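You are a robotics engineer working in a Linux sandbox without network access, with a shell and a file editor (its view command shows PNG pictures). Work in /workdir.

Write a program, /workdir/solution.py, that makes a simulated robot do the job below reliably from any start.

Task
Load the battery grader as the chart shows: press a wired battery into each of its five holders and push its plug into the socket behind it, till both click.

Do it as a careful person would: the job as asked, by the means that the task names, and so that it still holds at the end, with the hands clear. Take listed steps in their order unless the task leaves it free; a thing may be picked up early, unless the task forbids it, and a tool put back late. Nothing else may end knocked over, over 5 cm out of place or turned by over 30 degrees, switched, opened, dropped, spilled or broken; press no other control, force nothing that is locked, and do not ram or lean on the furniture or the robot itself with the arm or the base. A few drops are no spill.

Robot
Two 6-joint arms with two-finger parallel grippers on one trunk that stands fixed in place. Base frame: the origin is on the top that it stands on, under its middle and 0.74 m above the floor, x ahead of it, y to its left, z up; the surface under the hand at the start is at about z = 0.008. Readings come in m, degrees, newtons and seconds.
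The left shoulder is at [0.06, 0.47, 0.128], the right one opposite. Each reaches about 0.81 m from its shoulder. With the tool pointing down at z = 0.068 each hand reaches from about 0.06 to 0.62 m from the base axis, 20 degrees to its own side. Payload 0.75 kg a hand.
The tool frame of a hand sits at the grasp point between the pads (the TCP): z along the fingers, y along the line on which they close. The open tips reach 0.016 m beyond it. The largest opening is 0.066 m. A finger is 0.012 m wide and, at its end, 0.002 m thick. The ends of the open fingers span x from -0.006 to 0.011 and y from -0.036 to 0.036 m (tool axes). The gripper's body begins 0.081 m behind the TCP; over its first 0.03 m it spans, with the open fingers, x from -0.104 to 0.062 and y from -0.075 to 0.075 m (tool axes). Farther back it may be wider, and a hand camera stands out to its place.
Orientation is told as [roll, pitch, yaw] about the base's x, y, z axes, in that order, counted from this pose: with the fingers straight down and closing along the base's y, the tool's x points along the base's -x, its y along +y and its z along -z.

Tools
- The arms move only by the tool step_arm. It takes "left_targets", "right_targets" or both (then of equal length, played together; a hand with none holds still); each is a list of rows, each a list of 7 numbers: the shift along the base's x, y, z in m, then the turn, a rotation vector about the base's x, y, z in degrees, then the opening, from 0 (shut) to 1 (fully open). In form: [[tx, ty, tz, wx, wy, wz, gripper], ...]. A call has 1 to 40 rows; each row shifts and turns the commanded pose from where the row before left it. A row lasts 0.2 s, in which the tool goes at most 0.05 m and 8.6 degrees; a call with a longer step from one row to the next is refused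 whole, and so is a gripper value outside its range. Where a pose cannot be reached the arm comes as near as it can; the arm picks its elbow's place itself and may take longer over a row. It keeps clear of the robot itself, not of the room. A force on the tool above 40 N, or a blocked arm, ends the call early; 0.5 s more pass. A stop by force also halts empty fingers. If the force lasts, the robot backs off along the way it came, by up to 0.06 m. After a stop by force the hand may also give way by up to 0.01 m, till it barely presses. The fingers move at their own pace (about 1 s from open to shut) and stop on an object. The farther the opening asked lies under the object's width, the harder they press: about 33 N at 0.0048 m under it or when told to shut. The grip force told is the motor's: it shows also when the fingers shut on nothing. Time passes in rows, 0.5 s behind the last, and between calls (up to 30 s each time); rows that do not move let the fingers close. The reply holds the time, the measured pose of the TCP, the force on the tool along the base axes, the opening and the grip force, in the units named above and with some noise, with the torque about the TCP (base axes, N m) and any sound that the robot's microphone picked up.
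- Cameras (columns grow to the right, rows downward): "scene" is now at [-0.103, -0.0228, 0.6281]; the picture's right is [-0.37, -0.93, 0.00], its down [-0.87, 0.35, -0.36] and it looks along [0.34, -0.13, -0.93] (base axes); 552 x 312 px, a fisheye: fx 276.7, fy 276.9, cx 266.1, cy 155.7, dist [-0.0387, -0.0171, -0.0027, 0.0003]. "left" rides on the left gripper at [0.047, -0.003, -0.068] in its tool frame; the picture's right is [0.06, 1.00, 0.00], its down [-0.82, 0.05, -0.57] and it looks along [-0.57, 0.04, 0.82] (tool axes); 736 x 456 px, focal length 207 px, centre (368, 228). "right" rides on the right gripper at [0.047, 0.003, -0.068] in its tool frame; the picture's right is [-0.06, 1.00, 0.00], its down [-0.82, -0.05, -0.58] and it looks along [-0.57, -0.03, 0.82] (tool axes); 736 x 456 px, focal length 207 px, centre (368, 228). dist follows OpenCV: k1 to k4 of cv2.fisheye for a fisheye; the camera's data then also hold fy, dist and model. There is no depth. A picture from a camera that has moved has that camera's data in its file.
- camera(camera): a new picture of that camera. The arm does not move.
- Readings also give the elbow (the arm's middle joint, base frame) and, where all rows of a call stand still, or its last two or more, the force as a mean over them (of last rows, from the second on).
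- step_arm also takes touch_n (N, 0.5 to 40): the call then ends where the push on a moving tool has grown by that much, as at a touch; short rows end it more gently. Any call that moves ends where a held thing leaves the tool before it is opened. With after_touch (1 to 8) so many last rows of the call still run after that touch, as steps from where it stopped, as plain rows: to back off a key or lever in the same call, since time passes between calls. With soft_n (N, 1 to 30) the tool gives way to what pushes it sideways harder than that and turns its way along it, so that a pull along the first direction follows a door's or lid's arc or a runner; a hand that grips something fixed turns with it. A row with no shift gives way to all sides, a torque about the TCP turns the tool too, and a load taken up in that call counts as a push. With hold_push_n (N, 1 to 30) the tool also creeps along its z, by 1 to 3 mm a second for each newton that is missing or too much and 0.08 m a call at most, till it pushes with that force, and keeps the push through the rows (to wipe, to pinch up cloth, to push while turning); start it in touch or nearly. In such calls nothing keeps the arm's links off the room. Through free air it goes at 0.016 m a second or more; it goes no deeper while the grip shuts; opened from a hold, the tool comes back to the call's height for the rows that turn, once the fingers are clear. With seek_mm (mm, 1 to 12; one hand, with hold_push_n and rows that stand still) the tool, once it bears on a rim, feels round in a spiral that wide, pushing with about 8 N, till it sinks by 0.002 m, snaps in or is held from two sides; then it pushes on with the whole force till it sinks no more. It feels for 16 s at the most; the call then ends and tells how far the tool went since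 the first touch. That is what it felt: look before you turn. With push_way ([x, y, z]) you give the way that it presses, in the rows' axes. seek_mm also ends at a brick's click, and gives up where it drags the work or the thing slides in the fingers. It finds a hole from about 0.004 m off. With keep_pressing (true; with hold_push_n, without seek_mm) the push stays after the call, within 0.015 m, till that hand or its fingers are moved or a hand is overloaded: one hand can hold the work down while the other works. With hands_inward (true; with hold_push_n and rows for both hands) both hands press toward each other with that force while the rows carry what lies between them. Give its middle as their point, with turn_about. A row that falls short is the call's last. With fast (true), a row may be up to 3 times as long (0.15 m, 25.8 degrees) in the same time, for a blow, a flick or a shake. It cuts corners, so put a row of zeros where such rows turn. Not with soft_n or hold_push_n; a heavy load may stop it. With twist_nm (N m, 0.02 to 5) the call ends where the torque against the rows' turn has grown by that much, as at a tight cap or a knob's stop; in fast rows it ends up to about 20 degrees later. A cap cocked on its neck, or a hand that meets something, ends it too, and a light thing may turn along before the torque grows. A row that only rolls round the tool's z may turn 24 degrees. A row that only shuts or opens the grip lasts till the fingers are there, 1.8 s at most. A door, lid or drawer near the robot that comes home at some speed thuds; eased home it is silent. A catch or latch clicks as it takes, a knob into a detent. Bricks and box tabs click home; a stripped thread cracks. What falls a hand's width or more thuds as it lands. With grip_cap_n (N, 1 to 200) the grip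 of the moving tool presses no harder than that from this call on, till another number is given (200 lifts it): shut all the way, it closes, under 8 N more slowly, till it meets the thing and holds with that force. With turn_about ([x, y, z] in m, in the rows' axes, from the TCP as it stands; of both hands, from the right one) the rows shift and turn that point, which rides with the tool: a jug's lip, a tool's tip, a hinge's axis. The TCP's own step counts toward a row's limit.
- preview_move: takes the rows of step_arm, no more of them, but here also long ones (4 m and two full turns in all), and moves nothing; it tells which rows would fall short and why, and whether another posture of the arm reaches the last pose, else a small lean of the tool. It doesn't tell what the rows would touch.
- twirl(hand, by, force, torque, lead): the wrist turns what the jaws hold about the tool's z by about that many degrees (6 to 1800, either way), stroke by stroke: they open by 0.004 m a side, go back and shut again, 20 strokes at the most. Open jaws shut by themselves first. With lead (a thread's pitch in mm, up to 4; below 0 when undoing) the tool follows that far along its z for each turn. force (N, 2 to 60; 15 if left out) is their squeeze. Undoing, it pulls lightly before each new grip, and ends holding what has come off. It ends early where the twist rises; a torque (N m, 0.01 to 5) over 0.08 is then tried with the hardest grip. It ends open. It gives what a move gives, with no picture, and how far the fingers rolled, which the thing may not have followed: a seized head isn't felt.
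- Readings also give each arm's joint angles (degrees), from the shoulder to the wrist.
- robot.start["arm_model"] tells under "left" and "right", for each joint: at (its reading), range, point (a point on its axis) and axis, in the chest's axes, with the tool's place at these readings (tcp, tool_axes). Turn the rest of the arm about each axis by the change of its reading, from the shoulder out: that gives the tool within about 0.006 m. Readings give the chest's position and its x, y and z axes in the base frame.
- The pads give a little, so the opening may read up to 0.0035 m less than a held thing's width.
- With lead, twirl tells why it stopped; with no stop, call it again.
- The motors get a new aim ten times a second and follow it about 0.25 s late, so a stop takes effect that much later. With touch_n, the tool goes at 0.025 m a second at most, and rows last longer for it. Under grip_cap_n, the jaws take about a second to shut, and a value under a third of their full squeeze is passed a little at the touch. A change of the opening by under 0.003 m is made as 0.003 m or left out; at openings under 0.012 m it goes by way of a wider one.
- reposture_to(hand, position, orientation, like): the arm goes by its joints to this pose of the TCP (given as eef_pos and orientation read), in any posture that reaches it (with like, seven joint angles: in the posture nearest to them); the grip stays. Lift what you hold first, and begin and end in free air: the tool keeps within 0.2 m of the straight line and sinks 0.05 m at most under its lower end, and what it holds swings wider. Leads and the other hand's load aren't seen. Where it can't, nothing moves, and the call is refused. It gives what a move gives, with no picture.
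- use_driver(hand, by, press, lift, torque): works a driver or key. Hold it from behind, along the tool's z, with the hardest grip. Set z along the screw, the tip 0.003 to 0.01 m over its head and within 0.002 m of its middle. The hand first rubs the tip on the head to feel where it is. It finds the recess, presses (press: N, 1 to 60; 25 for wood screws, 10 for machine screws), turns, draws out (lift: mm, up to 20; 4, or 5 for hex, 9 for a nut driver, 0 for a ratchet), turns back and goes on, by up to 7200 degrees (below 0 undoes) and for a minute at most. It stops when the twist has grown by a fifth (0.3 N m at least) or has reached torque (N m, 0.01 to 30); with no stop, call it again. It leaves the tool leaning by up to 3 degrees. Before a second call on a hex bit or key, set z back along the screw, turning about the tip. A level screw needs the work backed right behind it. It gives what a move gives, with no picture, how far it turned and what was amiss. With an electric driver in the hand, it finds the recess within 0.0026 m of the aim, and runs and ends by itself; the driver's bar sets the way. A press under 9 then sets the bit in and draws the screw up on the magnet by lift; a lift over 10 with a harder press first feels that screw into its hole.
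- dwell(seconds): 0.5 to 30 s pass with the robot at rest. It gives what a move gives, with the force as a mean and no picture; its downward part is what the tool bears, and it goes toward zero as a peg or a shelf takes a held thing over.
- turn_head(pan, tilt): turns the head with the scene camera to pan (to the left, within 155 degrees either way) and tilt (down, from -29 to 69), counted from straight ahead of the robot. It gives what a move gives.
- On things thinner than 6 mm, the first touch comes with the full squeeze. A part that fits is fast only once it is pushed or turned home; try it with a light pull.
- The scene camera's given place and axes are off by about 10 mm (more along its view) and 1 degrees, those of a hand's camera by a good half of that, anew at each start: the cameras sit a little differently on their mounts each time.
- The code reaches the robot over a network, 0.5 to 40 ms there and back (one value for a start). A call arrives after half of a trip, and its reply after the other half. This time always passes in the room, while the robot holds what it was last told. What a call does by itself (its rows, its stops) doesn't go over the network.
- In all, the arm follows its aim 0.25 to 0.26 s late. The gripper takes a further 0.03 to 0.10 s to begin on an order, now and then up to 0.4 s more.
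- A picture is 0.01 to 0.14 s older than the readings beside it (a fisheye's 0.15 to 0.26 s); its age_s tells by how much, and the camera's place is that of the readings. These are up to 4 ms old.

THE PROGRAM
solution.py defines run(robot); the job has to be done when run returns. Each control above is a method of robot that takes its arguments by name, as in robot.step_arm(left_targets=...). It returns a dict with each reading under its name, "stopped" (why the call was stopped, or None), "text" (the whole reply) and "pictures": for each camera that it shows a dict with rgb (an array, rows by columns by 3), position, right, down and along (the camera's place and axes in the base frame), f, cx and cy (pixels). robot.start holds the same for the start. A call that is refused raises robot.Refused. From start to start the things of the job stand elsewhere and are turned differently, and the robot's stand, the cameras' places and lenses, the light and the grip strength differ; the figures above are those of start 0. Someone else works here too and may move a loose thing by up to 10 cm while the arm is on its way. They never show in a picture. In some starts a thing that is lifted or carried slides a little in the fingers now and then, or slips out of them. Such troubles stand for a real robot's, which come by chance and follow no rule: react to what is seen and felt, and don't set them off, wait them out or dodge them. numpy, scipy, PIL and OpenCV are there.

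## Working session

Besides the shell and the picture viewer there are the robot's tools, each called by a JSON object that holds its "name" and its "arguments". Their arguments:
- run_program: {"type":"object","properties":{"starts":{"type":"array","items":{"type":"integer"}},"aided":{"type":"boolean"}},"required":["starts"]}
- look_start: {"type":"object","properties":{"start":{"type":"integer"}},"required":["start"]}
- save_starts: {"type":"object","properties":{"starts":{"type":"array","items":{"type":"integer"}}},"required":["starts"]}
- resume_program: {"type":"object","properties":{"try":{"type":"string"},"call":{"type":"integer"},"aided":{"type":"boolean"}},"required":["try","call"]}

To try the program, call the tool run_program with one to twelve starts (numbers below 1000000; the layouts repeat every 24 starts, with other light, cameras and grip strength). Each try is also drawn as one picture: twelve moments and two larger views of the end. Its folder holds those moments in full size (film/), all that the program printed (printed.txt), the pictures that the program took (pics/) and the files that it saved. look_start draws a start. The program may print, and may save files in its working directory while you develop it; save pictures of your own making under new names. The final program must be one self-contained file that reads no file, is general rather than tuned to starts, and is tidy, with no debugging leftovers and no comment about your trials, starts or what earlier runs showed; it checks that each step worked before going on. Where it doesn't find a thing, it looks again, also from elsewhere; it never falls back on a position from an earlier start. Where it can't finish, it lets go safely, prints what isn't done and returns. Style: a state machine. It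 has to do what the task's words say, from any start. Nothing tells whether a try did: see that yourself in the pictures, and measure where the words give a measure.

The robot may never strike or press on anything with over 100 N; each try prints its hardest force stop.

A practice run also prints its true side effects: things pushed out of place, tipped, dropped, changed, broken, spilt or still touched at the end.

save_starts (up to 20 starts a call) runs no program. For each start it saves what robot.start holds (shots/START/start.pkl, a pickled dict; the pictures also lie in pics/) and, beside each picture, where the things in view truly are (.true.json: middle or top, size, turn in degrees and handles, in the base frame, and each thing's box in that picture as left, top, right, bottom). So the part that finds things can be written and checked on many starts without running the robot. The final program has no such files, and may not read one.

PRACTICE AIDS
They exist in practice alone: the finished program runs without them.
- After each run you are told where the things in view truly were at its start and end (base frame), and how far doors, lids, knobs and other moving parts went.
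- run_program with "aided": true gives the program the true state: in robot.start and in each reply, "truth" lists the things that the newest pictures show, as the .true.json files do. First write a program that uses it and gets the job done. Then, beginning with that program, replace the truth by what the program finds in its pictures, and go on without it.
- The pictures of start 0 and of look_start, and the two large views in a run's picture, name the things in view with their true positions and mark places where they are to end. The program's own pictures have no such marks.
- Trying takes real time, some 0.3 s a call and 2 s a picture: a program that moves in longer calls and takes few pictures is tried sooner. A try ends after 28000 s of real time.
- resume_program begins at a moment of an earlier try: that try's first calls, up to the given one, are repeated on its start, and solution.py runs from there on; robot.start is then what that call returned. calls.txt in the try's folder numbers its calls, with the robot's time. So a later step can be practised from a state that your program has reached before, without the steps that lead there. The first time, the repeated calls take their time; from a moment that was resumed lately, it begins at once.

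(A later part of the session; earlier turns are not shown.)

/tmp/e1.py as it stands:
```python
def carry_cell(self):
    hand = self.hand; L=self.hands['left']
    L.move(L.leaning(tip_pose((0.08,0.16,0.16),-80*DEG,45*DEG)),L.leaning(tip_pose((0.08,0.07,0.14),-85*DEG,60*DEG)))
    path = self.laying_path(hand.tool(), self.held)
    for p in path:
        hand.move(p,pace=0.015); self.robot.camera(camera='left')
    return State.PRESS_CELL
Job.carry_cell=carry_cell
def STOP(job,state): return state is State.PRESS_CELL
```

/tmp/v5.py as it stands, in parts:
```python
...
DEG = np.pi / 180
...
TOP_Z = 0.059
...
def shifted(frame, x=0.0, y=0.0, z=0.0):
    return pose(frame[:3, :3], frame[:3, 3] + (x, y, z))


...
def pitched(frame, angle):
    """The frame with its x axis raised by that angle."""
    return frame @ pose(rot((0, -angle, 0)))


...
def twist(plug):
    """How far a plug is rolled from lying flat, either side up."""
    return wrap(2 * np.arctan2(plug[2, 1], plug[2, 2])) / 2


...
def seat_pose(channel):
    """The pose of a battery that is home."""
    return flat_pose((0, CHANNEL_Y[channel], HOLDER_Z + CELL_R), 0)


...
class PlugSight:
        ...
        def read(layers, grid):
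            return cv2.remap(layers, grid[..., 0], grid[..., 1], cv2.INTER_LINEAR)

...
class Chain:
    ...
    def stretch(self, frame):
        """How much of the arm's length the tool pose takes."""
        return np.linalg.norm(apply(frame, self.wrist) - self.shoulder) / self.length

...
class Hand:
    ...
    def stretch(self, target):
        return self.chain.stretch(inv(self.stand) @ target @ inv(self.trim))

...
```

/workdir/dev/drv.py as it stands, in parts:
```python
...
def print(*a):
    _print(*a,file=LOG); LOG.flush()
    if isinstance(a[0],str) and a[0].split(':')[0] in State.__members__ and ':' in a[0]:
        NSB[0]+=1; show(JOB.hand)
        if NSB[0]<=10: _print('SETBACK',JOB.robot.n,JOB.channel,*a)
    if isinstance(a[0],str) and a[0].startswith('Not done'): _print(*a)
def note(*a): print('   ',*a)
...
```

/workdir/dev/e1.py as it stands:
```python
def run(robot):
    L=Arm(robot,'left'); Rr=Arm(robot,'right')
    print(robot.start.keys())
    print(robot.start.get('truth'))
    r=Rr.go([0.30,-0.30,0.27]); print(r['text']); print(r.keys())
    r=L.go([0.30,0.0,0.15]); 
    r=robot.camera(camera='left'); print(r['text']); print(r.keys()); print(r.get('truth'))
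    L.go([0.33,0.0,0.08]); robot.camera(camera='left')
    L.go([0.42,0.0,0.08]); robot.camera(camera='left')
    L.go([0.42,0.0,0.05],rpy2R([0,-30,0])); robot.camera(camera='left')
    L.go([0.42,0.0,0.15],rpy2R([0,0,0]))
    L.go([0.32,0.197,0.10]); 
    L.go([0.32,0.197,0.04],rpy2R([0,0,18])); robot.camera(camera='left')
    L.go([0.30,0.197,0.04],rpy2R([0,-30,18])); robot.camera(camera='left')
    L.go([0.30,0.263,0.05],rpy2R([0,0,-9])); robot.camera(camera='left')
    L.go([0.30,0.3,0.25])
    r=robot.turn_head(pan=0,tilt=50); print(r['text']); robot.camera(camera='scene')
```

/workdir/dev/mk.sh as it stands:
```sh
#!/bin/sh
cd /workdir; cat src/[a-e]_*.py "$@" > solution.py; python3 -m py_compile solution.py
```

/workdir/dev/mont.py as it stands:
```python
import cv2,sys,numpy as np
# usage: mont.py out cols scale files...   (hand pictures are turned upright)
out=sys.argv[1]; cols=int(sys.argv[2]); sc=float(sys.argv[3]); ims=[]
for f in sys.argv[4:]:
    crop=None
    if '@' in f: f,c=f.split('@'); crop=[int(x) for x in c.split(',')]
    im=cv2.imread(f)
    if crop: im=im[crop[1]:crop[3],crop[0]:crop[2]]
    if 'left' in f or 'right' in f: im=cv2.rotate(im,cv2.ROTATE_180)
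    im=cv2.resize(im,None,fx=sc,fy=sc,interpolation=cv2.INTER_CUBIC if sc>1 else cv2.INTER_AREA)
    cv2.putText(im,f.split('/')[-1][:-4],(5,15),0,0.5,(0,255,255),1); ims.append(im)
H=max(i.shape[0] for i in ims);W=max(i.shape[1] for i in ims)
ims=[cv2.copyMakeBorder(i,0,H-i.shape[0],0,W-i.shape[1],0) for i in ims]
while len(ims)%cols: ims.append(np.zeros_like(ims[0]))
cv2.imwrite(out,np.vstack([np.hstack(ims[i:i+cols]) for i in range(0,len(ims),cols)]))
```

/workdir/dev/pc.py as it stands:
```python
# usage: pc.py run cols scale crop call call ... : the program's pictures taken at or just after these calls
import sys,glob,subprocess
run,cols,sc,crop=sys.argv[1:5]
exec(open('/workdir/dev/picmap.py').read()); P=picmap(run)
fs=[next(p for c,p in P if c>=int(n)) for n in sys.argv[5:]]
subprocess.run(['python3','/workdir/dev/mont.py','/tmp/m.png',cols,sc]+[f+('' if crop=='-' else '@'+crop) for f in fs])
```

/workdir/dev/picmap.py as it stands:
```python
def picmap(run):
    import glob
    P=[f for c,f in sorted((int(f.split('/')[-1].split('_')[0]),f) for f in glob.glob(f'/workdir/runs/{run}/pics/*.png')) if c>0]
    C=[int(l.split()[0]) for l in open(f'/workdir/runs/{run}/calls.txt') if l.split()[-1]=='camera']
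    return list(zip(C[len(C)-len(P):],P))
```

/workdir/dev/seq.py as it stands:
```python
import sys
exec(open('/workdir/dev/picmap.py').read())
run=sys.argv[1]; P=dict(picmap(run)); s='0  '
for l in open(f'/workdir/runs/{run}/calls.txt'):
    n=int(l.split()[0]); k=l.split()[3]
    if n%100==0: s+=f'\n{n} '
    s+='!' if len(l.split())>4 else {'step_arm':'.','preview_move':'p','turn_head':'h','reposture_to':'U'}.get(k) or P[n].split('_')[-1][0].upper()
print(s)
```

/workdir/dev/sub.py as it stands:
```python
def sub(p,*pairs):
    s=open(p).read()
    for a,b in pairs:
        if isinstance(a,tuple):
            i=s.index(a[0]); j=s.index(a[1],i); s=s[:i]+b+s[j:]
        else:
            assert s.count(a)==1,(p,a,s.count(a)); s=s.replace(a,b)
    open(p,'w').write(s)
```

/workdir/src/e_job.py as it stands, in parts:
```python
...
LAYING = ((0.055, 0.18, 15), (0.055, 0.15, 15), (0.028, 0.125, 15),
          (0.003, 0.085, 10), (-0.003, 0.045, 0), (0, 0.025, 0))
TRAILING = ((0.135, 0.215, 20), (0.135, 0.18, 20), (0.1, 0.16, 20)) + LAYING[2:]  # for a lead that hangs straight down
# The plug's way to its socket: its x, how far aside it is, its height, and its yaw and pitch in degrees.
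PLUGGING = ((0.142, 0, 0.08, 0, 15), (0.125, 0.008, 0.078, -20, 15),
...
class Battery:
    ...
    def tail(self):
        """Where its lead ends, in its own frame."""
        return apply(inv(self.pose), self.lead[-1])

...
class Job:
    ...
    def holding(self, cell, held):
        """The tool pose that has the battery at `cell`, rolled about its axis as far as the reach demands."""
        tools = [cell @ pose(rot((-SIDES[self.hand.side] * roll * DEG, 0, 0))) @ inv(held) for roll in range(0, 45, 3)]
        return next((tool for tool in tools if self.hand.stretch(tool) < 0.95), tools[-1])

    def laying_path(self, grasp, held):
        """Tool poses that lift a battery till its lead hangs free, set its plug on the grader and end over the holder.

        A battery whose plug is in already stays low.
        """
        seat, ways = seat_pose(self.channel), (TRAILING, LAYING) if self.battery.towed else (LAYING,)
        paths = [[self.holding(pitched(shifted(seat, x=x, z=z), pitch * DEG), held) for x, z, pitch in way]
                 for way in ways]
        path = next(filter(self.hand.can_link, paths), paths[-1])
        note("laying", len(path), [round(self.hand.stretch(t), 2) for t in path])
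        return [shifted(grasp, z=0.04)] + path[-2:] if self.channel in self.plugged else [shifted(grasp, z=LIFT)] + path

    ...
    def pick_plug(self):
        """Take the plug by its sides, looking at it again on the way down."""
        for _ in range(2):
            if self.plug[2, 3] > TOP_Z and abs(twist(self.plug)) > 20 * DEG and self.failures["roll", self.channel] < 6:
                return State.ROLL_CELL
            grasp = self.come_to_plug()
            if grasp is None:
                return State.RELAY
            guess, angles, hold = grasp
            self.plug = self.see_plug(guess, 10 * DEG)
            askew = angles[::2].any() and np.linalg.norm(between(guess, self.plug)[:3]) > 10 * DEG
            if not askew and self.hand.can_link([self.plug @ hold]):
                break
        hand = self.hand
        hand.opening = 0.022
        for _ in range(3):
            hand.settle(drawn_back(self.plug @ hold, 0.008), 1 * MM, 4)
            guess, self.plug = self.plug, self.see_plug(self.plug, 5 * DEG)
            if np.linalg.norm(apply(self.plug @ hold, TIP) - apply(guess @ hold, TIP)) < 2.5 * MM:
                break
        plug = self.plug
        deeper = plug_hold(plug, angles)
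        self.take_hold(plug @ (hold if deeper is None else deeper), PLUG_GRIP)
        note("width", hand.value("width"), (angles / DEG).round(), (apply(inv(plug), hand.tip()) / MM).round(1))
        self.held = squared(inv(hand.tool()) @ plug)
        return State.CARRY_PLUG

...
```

View /tmp/m.png

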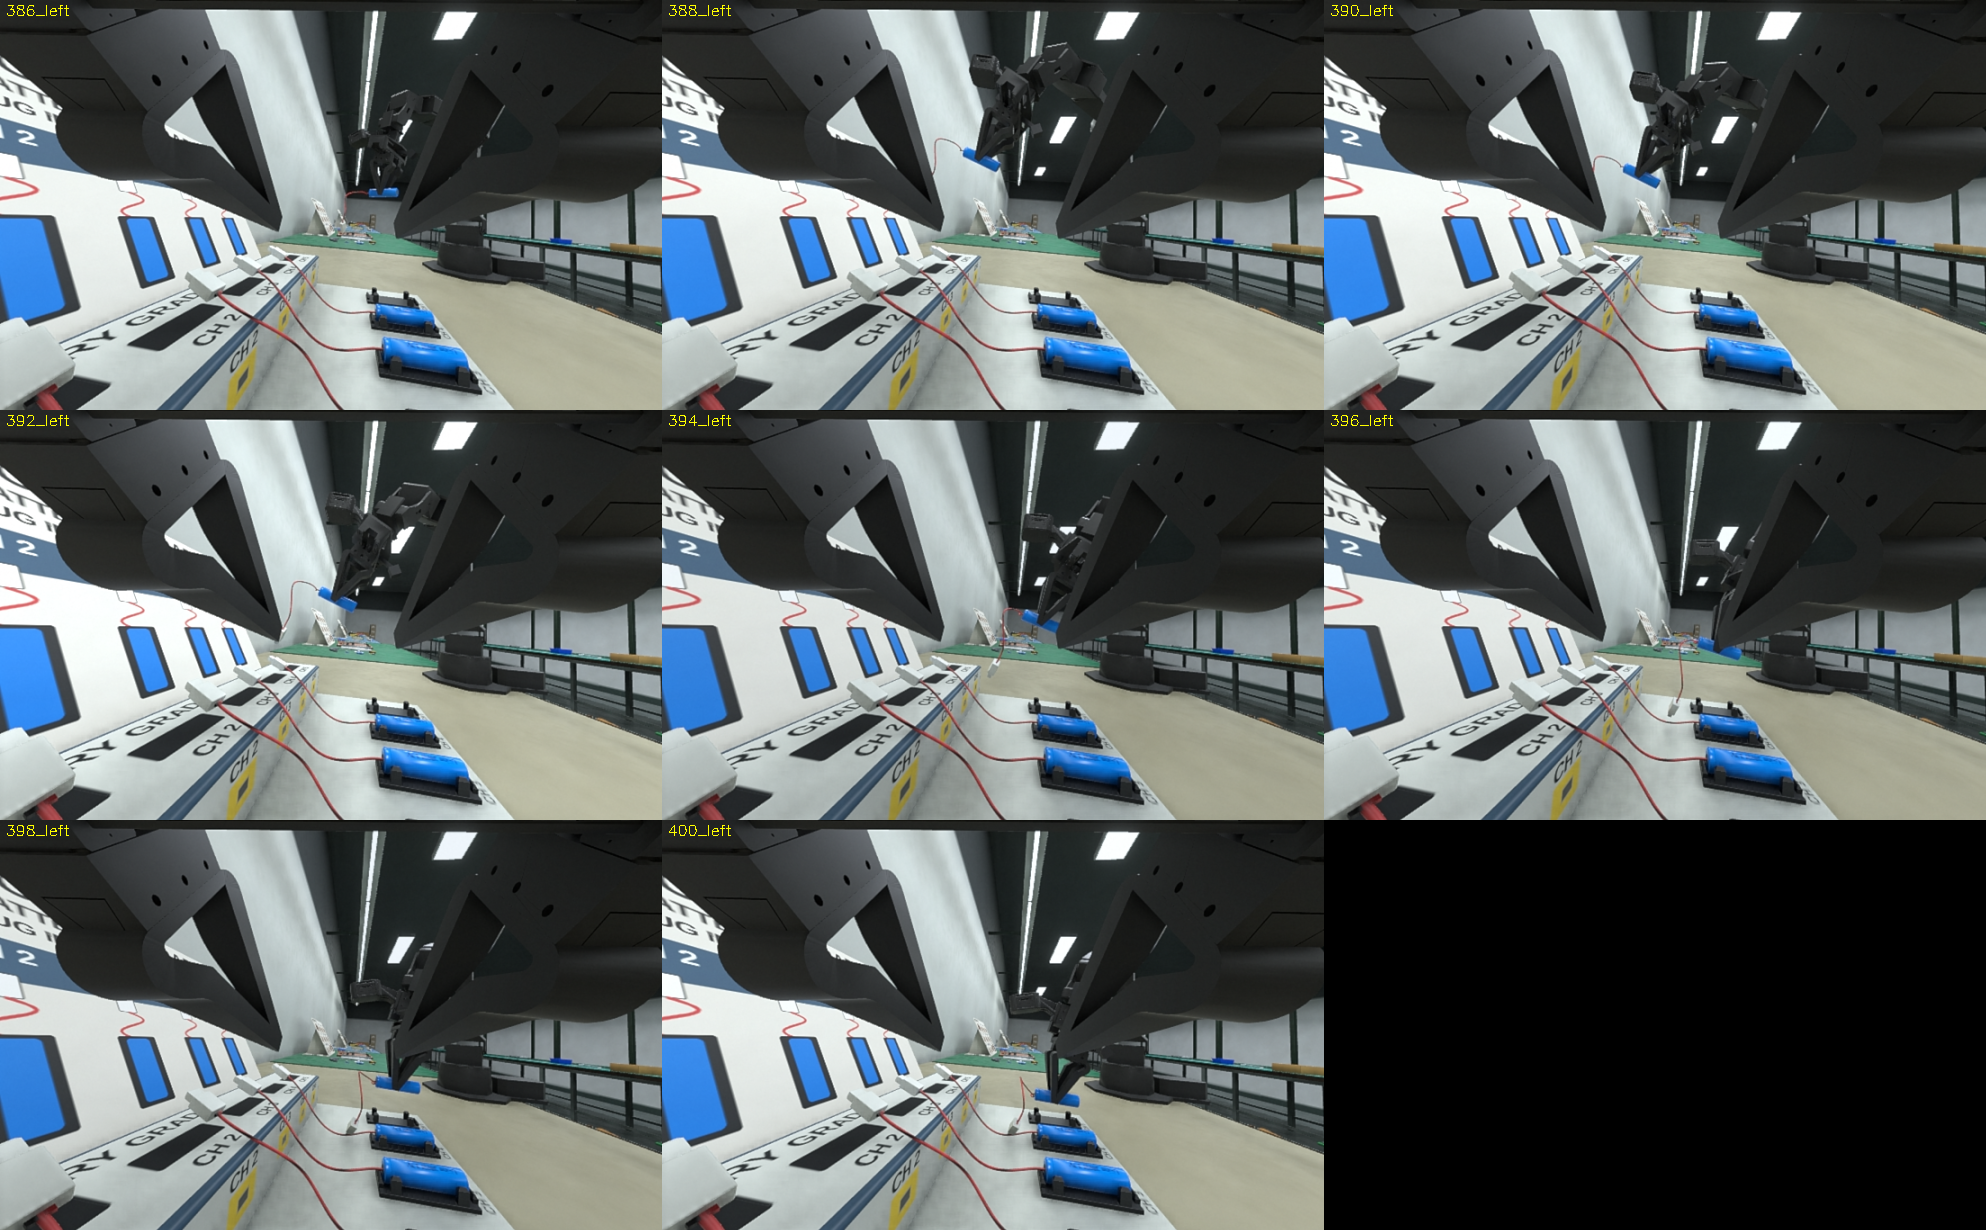

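```bash
cd /workdir; cat >> /tmp/e1.py <<'E'
TRAILING = ((0.105, 0.2, 15), (0.105, 0.13, 15), (0.07, 0.09, 15), (0.025, 0.06, 10)) + LAYING[-2:]
E
sh dev/mk.sh dev/x_dev.py dev/drv.py /tmp/res.py /tmp/e1.py
```

```text
(no output)
```

{"name": "resume_program", "arguments": {"try": "104_start480012", "call": 341}}

```text
start 480012: the program ran to its end; ended at 407 s after 15 calls; force stops 0; side effects: bg cell4 is still touched; picture: runs/106_start480012/film.png
truly, at the start (base frame, m): red battery lead middle [0.242, 0.384, 0.003]; wired battery middle [0.15, 0.343, 0.009], turned -70.0 degrees; white lead plug middle [0.319, 0.404, 0.004], turned -70.0 degrees; red battery lead middle [0.366, 0.316, 0.003]; wired battery middle [0.266, 0.325, 0.009], turned -90.0 degrees; white lead plug middle [0.446, 0.325, 0.004], turned -90.0 degrees; red battery lead middle [0.417, 0.21, 0.003]; wired battery middle [0.318, 0.196, 0.009], turned -86.0 degrees; white lead plug middle [0.497, 0.207, 0.004], turned -86.0 degrees; red battery lead middle [0.286, -0.234, 0.004]; wired battery middle [0.274, -0.221, 0.01], turned 45.0 degrees; white lead plug middle [0.356, -0.257, 0.004], turned -63.0 degrees; red battery lead middle [0.294, -0.392, 0.003]; wired battery middle [0.205, -0.438, 0.009], turned -68.0 degrees; white lead plug middle [0.371, -0.371, 0.004], turned -68.0 degrees; loading chart middle [0.66, -0.033, 0.133], turned -90.0 degrees
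truly, at the end (base frame, m): red battery lead middle [0.424, 0.108, 0.039]; wired battery middle [0.331, 0.102, 0.021], turned -90.0 degrees; white lead plug middle [0.486, 0.103, 0.086], turned -100.0 degrees; red battery lead middle [0.424, 0.025, 0.042]; wired battery middle [0.331, 0.036, 0.021], turned -90.0 degrees; white lead plug middle [0.492, 0.03, 0.083], turned -95.0 degrees; red battery lead middle [0.424, -0.018, 0.042]; wired battery middle [0.331, -0.03, 0.021], turned -90.0 degrees; white lead plug middle [0.492, -0.02, 0.083], turned -84.0 degrees; red battery lead middle [0.393, -0.117, 0.064]; wired battery middle [0.327, -0.163, 0.046], turned 30.0 degrees; white lead plug middle [0.451, -0.075, 0.067], turned 72.0 degrees; red battery lead middle [0.423, -0.084, 0.041]; wired battery middle [0.33, -0.096, 0.021], turned -90.0 degrees; white lead plug middle [0.491, -0.087, 0.083], turned -85.0 degrees; loading chart middle [0.66, -0.033, 0.133], turned -90.0 degrees
seated [0, 1, 2, 3] plugged set() MB 88
```

```bash
cd /workdir; python3 dev/mont.py /tmp/m.png 3 1.6 $(ls runs/106_start480012/pics/*left.png | tail -6 | sed 's/$/@150,150,550,420/')
```

```text
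(no output)
```

View /tmp/m.png

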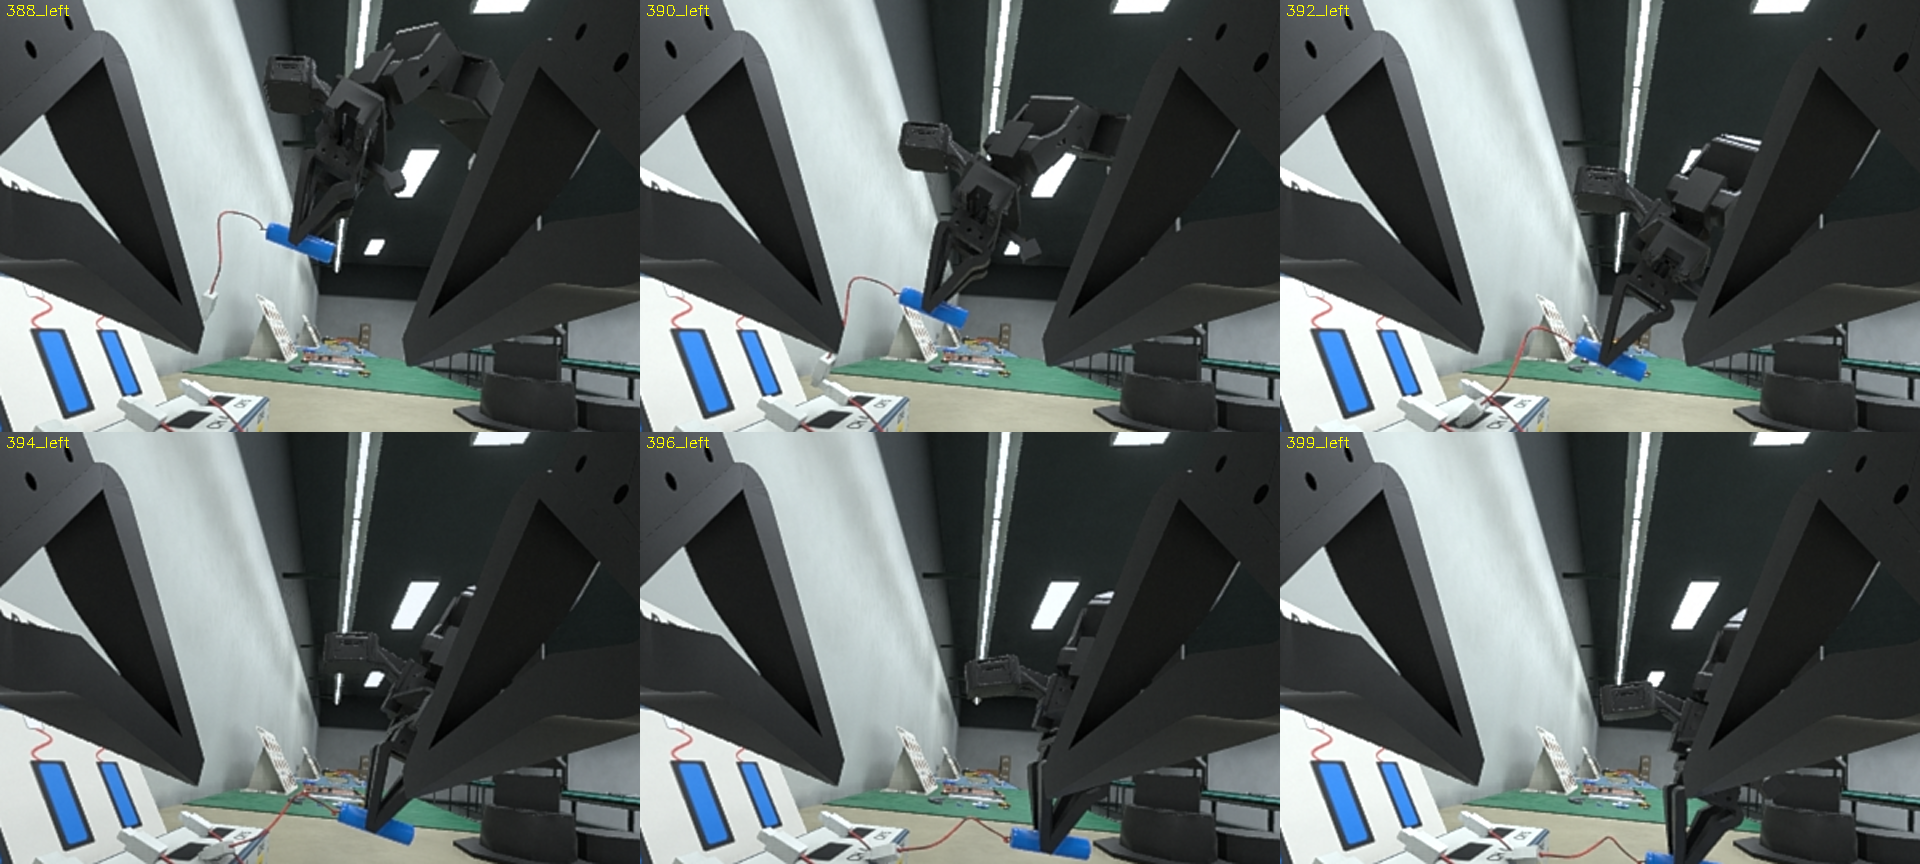

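```bash
cd /workdir; python3 - <<'E'
exec(open("dev/sub.py").read())
sub("src/e_job.py",
('''TRAILING = ((0.135, 0.215, 20), (0.135, 0.18, 20), (0.1, 0.16, 20)) + LAYING[2:]  # for a lead that hangs straight down
''','''TRAILING = ((0.105, 0.2, 15), (0.105, 0.13, 15), (0.07, 0.09, 15), (0.025, 0.06, 10)) + LAYING[-2:]
'''),
('''        A battery whose plug is in already stays low.
        """
        seat, ways = seat_pose(self.channel), (TRAILING, LAYING) if self.battery.towed else (LAYING,)
        paths = [[self.holding(pitched(shifted(seat, x=x, z=z), pitch * DEG), held) for x, z, pitch in way]
                 for way in ways]
''','''        A lead that is still bent after towing hangs close to its battery, which then goes farther over the grader.
        A battery whose plug is in already stays low.
        """
        seat, bent = seat_pose(self.channel), self.battery.towed and self.battery.tail()[0] < 0.15
        paths = [[self.holding(pitched(shifted(seat, x=x, z=z), pitch * DEG), held) for x, z, pitch in way]
                 for way in ((TRAILING, LAYING) if bent else (LAYING,))]
'''),
('''note("laying", len(path), [round(self.hand.stretch(t), 2) for t in path])''','''note("laying", bent, path is paths[0])'''))
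E
echo 'def STOP(job,state): return state in (State.PLAN,State.CHECK_CELL) and (job.failures[4]>=7 or {3,4} <= job.plugged)' > /tmp/e1.py; echo 'CHANNELS=(4,3,2,1,0)' >> /tmp/e1.py
sh dev/mk.sh dev/x_dev.py dev/drv.py /tmp/res.py /tmp/e1.py; grep -h -B12 "^CARRY_CELL" $(grep -l "^FETCH" runs/*/log.txt) >/dev/null; for f in $(grep -l "^FETCH" runs/*/log.txt); do echo $f $(awk '/^FETCH/{f=1} f&&/chose/{print; f=0}' $f | sed 's/.*\] \[\([^]]*\)\] -> \([0-9]\).*/[\1]->\2/' | tr '\n' ' ') relays $(grep -c ^RELAY $f); done
```

```text
runs/036_start12/log.txt [ 0.168 0.02 -0.001]->2 relays 0
runs/042_start12/log.txt [ 0.167 0.015 -0.003]->0 [0.134 0.053 0.018]->4 relays 0
runs/042_start13/log.txt [ 0.102 0.069 -0.007]->1 [-0.017 -0.049 0.001]->0 [-0.017 -0.048 -0. ]->0 relays 0
runs/042_start21/log.txt [ 0.171 -0.004 -0.007]->1 relays 0
runs/046_start12/log.txt [0.156 0.031 0.007]->0 [0.128 0.089 0.009]->4 relays 1
runs/046_start13/log.txt [ 0.16 0.002 -0.003]->4 [ 0.173 -0.002 -0.012]->4 [ 0.102 0.07 -0.005]->2 [-0.048 -0.056 -0.002]->0 [ 0.137 -0.064 -0.004]->0 relays 1
runs/046_start21/log.txt [ 0.171 0.009 -0.004]->1 relays 18
runs/050_start11/log.txt [ 0.171 0.017 -0.005]->4 relays 11
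runs/050_start13/log.txt [ 0.042 0.018 -0.006]->1 [ 0.127 -0.08 -0.003]->0 relays 9
runs/050_start17/log.txt [ 0.106 -0.049 -0.016]->3 [ 0.107 -0.048 -0.016]->3 [ 0.106 -0.046 -0.015]->3 [ 0.127 0.026 -0.003]->3 relays 17
runs/050_start21/log.txt [ 0.173 0.006 -0.004]->1 relays 11
runs/059_start25/log.txt [ 0.145 0.075 -0.001]->4 relays 0
runs/059_start30/log.txt [ 0.169 -0.023 -0.006]->1 relays 0
runs/059_start36/log.txt [0.093 0.105 0.016]->4 relays 9
runs/059_start37/log.txt [-0.041 -0.054 -0.004]->0 [ 0.131 -0.071 -0. ]->0 relays 0
runs/059_start45/log.txt [ 0.171 0.001 -0.007]->1 relays 0
runs/066_start60/log.txt [0.136 0.057 0.014]->4 relays 2
runs/066_start61/log.txt [ 0.162 0.008 -0.001]->1 [ 0.132 -0.073 -0.001]->0 relays 0
runs/076_start83/log.txt [ 0.17 0.002 -0.008]->2 relays 0
runs/076_start84/log.txt relays 0
runs/076_start85/log.txt [ 0.143 0.022 -0.004]->1 [ 0.132 -0.074 -0.005]->0 relays 5
runs/076_start93/log.txt [ 0.17 -0.001 -0.004]->1 relays 0
runs/078_start107/log.txt [ 0.17 0.002 -0.006]->1 relays 0
runs/078_start108/log.txt [ 0.126 0.084 -0. ]->4 relays 1
runs/078_start109/log.txt [-0.038 -0.061 -0.003]->1 [ 0.135 -0.067 -0.002]->1 relays 2
runs/078_start73/log.txt [ 0.153 -0.058 -0.004]->4 relays 0
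runs/083_start4821/log.txt [ 0.179 -0.022 -0.006]->1 relays 0
```

{"name": "resume_program", "arguments": {"try": "104_start480012", "call": 341}}

```text
start 480012: the program ran to its end; ended at 657 s after 247 calls; force stops 0; side effects: none; picture: runs/107_start480012/film.png
truly, at the start (base frame, m): red battery lead middle [0.242, 0.384, 0.003]; wired battery middle [0.15, 0.343, 0.009], turned -70.0 degrees; white lead plug middle [0.319, 0.404, 0.004], turned -70.0 degrees; red battery lead middle [0.366, 0.316, 0.003]; wired battery middle [0.266, 0.325, 0.009], turned -90.0 degrees; white lead plug middle [0.446, 0.325, 0.004], turned -90.0 degrees; red battery lead middle [0.417, 0.21, 0.003]; wired battery middle [0.318, 0.196, 0.009], turned -86.0 degrees; white lead plug middle [0.497, 0.207, 0.004], turned -86.0 degrees; red battery lead middle [0.286, -0.234, 0.004]; wired battery middle [0.274, -0.221, 0.01], turned 45.0 degrees; white lead plug middle [0.356, -0.257, 0.004], turned -63.0 degrees; red battery lead middle [0.294, -0.392, 0.003]; wired battery middle [0.205, -0.438, 0.009], turned -68.0 degrees; white lead plug middle [0.371, -0.371, 0.004], turned -68.0 degrees; loading chart middle [0.66, -0.033, 0.133], turned -90.0 degrees
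truly, at the end (base frame, m): red battery lead middle [0.424, 0.108, 0.039]; wired battery middle [0.331, 0.102, 0.021], turned -90.0 degrees; red battery lead middle [0.424, 0.025, 0.042]; wired battery middle [0.331, 0.036, 0.021], turned -90.0 degrees; red battery lead middle [0.424, -0.018, 0.042]; wired battery middle [0.331, -0.03, 0.021], turned -90.0 degrees; red battery lead middle [0.39, -0.17, 0.031]; wired battery middle [0.329, -0.162, 0.021], turned -90.0 degrees; white lead plug middle [0.45, -0.162, 0.034], turned 90.0 degrees; red battery lead middle [0.405, -0.081, 0.021]; wired battery middle [0.33, -0.096, 0.021], turned -90.0 degrees; white lead plug middle [0.45, -0.096, 0.034], turned -90.0 degrees; loading chart middle [0.66, -0.033, 0.133], turned -90.0 degrees
seated [0, 1, 2, 3, 4] plugged {3, 4} MB 254
```

```bash
cd /workdir; cat runs/107_start480012/log.txt | cut -c1-160 | grep -v "^    0:"
```

```text
CARRY_CELL 51 right 4
    laying True True
PRESS_CELL 54 right 4
    held cell [-3.5  0.   1.3] [-0.2 -3.   0. ] [48, 51, 48]
    held cell [-0.1  0.1  0.4] [-0.   0.9 -0. ] [48, 48, 41]
   [68] ['heard: snap']
PLAN 72 right 4
CHECK_CELL 72 right 4
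    seat 4 [0.4 0.1] [(46, np.float64(-0.098), [0.1, 0.0]), (38, np.float64(0.104), [0.4, -0.1])]
FIND_PLUG 79 right 4
    lead 3 0.5 0 [0.113 0.088 0.049]
    plug 3 [111.4 -45.5  68.8] [11.6  7.8 75.4] 83
PICK_PLUG 89 right 4
ROLL_CELL 89 right 4
    roll -75 15
CHECK_CELL 110 right 4
    seat 4 [0.7 0.3] [(51, np.float64(-0.096), [0.6, 0.6]), (43, np.float64(0.103), [0.5, -0.1])]
FIND_PLUG 117 right 4
    lead 3 0.52 1 [0.112 0.088 0.049]
    plug 3 [110.4 -45.8  68.6] [13.6  4.1 71.2] 83
PICK_PLUG 127 right 4
ROLL_CELL 127 right 4
    roll -71 15
CHECK_CELL 147 right 4
    seat 4 [0.7 0.5] [(52, np.float64(-0.095), [0.7, 0.4]), (45, np.float64(0.103), [0.2, 0.2])]
FIND_PLUG 154 right 4
    lead 3 0.52 0 [0.106 0.097 0.03 ]
    plug 3 [106.6 -37.1  51.8] [  1.8 -32.7  25. ] 156
PICK_PLUG 164 right 4
    pregrasp [106.8 -38.4  53.9] [  6.1 -26.1  30.5] 26
    pregrasp [106.3 -38.2  53.7] [  4.9 -26.2  22.7] 35
    pregrasp [106.5 -38.4  53.6] [  5.6 -27.2  26.3] 18
    width 0.0109 [ 0. 22. -9.] [ 7.2 -0.1 -4.4]
CARRY_PLUG 183 right 4
    held plug [ 0.4 -0.   2. ] [ 0.2 -1.1 -0.4] [20  0  0 10  3] at [-30.8   0.4   7.7] [-0.1 -1.1 -1. ]
TOUCH_PANEL 187 right 4
    held plug [ 0.2 -0.1 -0.1] [ 0.1 -0.1 -0.1] [22  0  0 10 16] at [-4.9 -0.2  3.9] [ 0.6  0.3 -0. ]
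    touch [-2.1  0.1  1.3] 7.5
PUSH_PLUG 203 right 4
   [221] ['heard: snap']
PLAN 225 right 4
CHECK_CELL 225 right 4
    seat 3 [0.9 0.3] [(48, np.float64(-0.096), [0.5, 0.2]), (42, np.float64(0.103), [0.8, -0.1])]
FIND_PLUG 232 right 3
    lead 3 0.51 0 [0.142 0.003 0.057]
    plug 3 [142.7 -63.2  76.8] [ -4.9 -35.1   1.4] 109
PICK_PLUG 242 right 3
    pregrasp [142.9 -63.8  77.1] [ -5.1 -34.3  -1.1] 48
    pregrasp [142.9 -63.1  77.4] [ -5.3 -34.2  -0.1] 45
    width 0.0109 [ 0. 30.  0.] [ 7.3 -0.2 -6. ]
CARRY_PLUG 255 right 3
    held plug [ 0.  -0.  -0.2] [ 0.1 -2.6 -0. ] [17  0  0 10 16] at [-31.    0.2  11. ] [ 0.  -2.5 -0.2]
TOUCH_PANEL 259 right 3
    held plug [ 0.5 -0.  -0.1] [ 0.   0.7 -0.2] [19  0  0 10 17] at [-5.3  0.6  3.8] [ 0.8  1.5 -0.2]
    touch [-1.7  0.   0.9] 6.4
PUSH_PLUG 276 right 3
   [294] ['heard: snap']
PLAN 298 right 3
```

```bash
cd /workdir; python3 dev/seq.py 098_start480016 | tail -9; python3 dev/seq.py 098_start480001 | tail -7; python3 dev/mont.py /tmp/m.png 3 0.85 $(for s in 480014 480016 480001; do ls runs/098_start$s/pics/*right.png | sort -V | tail -1; done) $(for s in 480014 480016 480001; do ls runs/098_start$s/pics/*left.png | sort -V | tail -5 | head -1; done); sh dev/mk.sh dev/x_dev.py dev/drv.py
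```

```text
300 L...p..R.........R..p.Lp.Lp.Lp.Lp.L.p.Lp.Lp.Lp..L.................p.Lp.Lp.Lp.Lp.Lp..L...............
400 ..p.Lp.Lp.Lp.Lp.Lp..L.....................p.Lp.Lp.Lp.Lp.Lp..L...................p.Lp.Lp.Lp.Lp.L.p.Lp
500 .Lp.Lp..L.................p.Lp.Lp.Lp.Lp.Lp.Lp.Lp.Lp..L...................p.Lp.Lp.Lp.Lp.Lp.Lp.Lp.Lp.L
600 p.Lp.Lp..L...........p.Lp.Lp.Lp.Lp.Lp.Lp.Lp.L.p.Lp.Lp.Lp..L............L.p.Lp.Lp.Lp.Lp.Lp.Lp.Lp.Lp.L
700 p.Lp.Lp..L.L..........L..............L.........................p.Rp.R.p.Rp.Rp.Rp..R.R......R........
800 ......R.........................p.Rp.R.p.Rp.Rp.Rp..R.R........R..............R......................
900 .p.Rp.R.p.Rp.Rp.Rp..R..R..........R..............R................................p.Rp.R.p.Rp.Rp.Rp.
1000 .R..R.......R..............R........................p.Lp.Lp..L................p.Lp.Lp..L............
1100 ....p.Lp.Lp.Lp.L..p.Rp.R.p.Rp.R.p.Rp.R.p.Rp.R.p.Rp.R.p.Rp.R.p.Rp.R.p.Rp.R..
200 ...R.R..........................hSp.L..L........L.L.................hSp..R.........R..hSp.Rp.Rp.Rp.R
300 p.R.p.R.R........R.R................p.Rp.R.p.Rp.Rp.Rp..R..........R.R.p.Rp.R.p.Rp.Rp.Rp..R.....R....
400 ......R..............R.........................p.Lp.Lp.Lp.Lp.Lp..L......L......L..............L.....
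500 ..................p.Lp.Lp.Lp.Lp.Lp..L..L......L..............L.......................p.Rp.R.p.Rp.Rp.
600 Rp..R.R.......R............................R......................p.Rp.R.p.Rp.Rp.Rp..R..R......R....
700 ...........R.......................p.Lp.Lp.Lp.Lp.Lp.Lp.Lp.L..p.Rp.R.p.Rp.Rp.Rp.R.p.Rp.R.p.Rp.R.p.Rp.
800 R..
```

View /tmp/m.png

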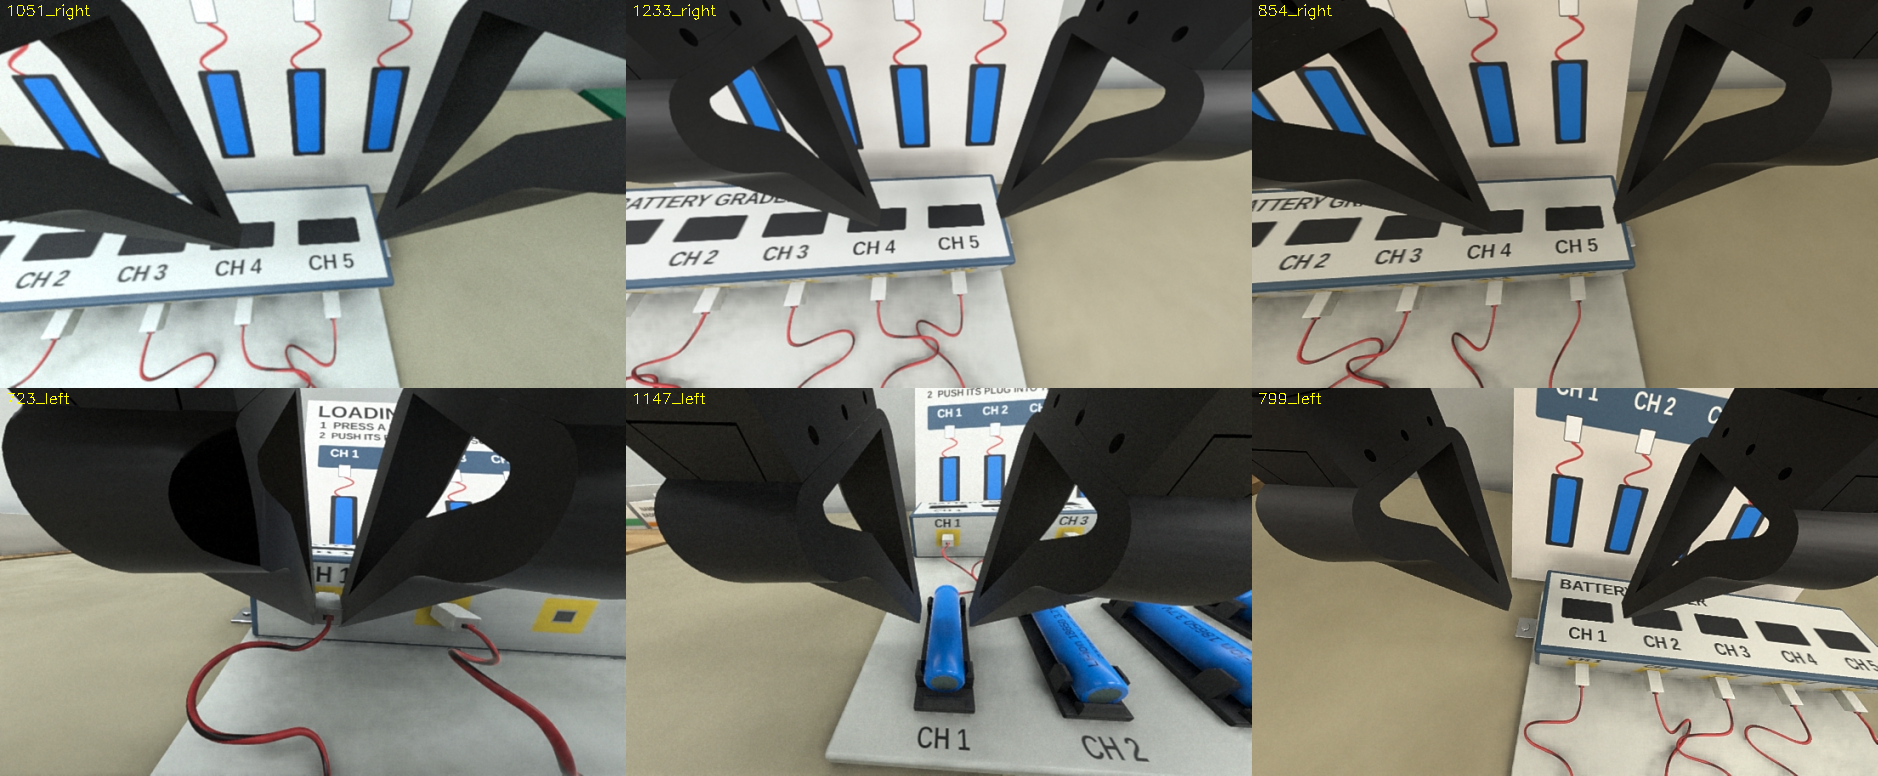

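```bash
cd /workdir; python3 dev/pc.py 098_start480016 3 0.85 - 335 345 378 414 454 492 529 574 632 && echo ok
```

```text
ok
```

View /tmp/m.png

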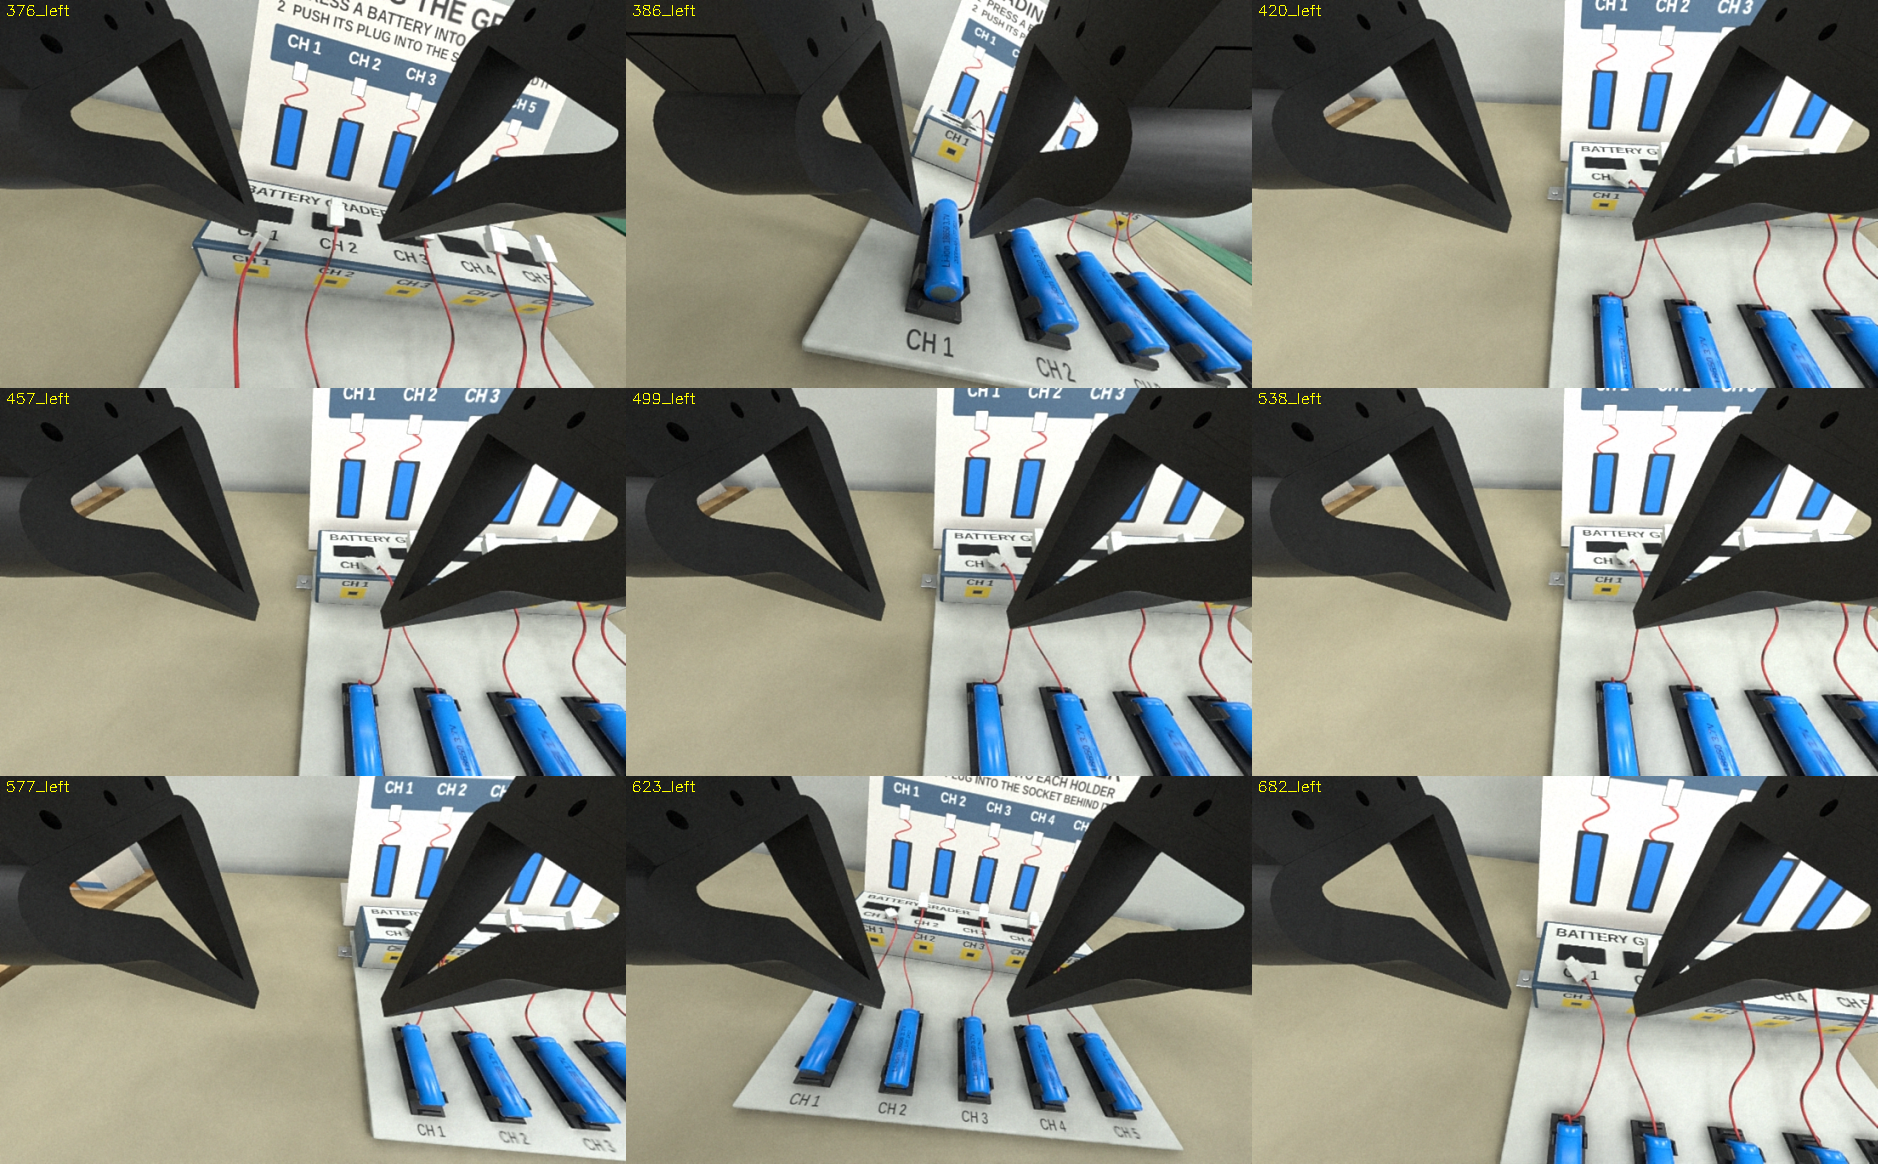

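```bash
cd /workdir; python3 - <<'E'
import glob,re,collections
for f in sorted(glob.glob('runs/0[6-9]*/log.txt')):
    d=collections.defaultdict(list); ch=None; last=None
    for l in open(f):
        m=re.match(r'([A-Z_]+) \d+ \w+ (\d)',l)
        if m:
            ch=m[2]
            if m[1]=='ROLL_CELL': d[ch].append(last)
            elif m[1] in('CARRY_PLUG','RELAY') and d.get(ch): d[ch].append('%s(%s)'%(m[1][0],last))
        m=re.match(r'    plug \d+ \[.*\] \[(.*)\]',l)
        if m:
            r=float(m[1].split()[2]); last=round((r+90)%180-90)
    for c,v in d.items():
        if sum(isinstance(x,int) for x in v)>=3: print(f,c,v)
E
```

```text
runs/066_start61/log.txt 1 [-88, -71, -28, 'C(0)']
runs/073_start61/log.txt 1 [89, -89, -72, -34, 'C(-12)']
runs/074_start61/log.txt 1 [88, 81, 45, 'C(-2)']
runs/076_start88/log.txt 0 [84, 35, 23, 25, 'R(17)', 20]
runs/078_start112/log.txt 0 [-50, -22, -31, 'C(-10)']
```

```bash
cd /workdir; python3 - <<'E'
exec(open("dev/sub.py").read())
sub("src/e_job.py",
('''        for _ in range(2):
            if self.plug[2, 3] > TOP_Z and abs(twist(self.plug)) > 20 * DEG and self.failures["roll", self.channel] < 6:
''','''        may_roll = self.failures["roll", self.channel] < 4 + self.failures["relay", self.channel]
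        for _ in range(2):
            if self.plug[2, 3] > TOP_Z and abs(twist(self.plug)) > 20 * DEG and may_roll:
'''))
E
sh dev/mk.sh dev/x_dev.py dev/drv.py
```

```text
(no output)
```

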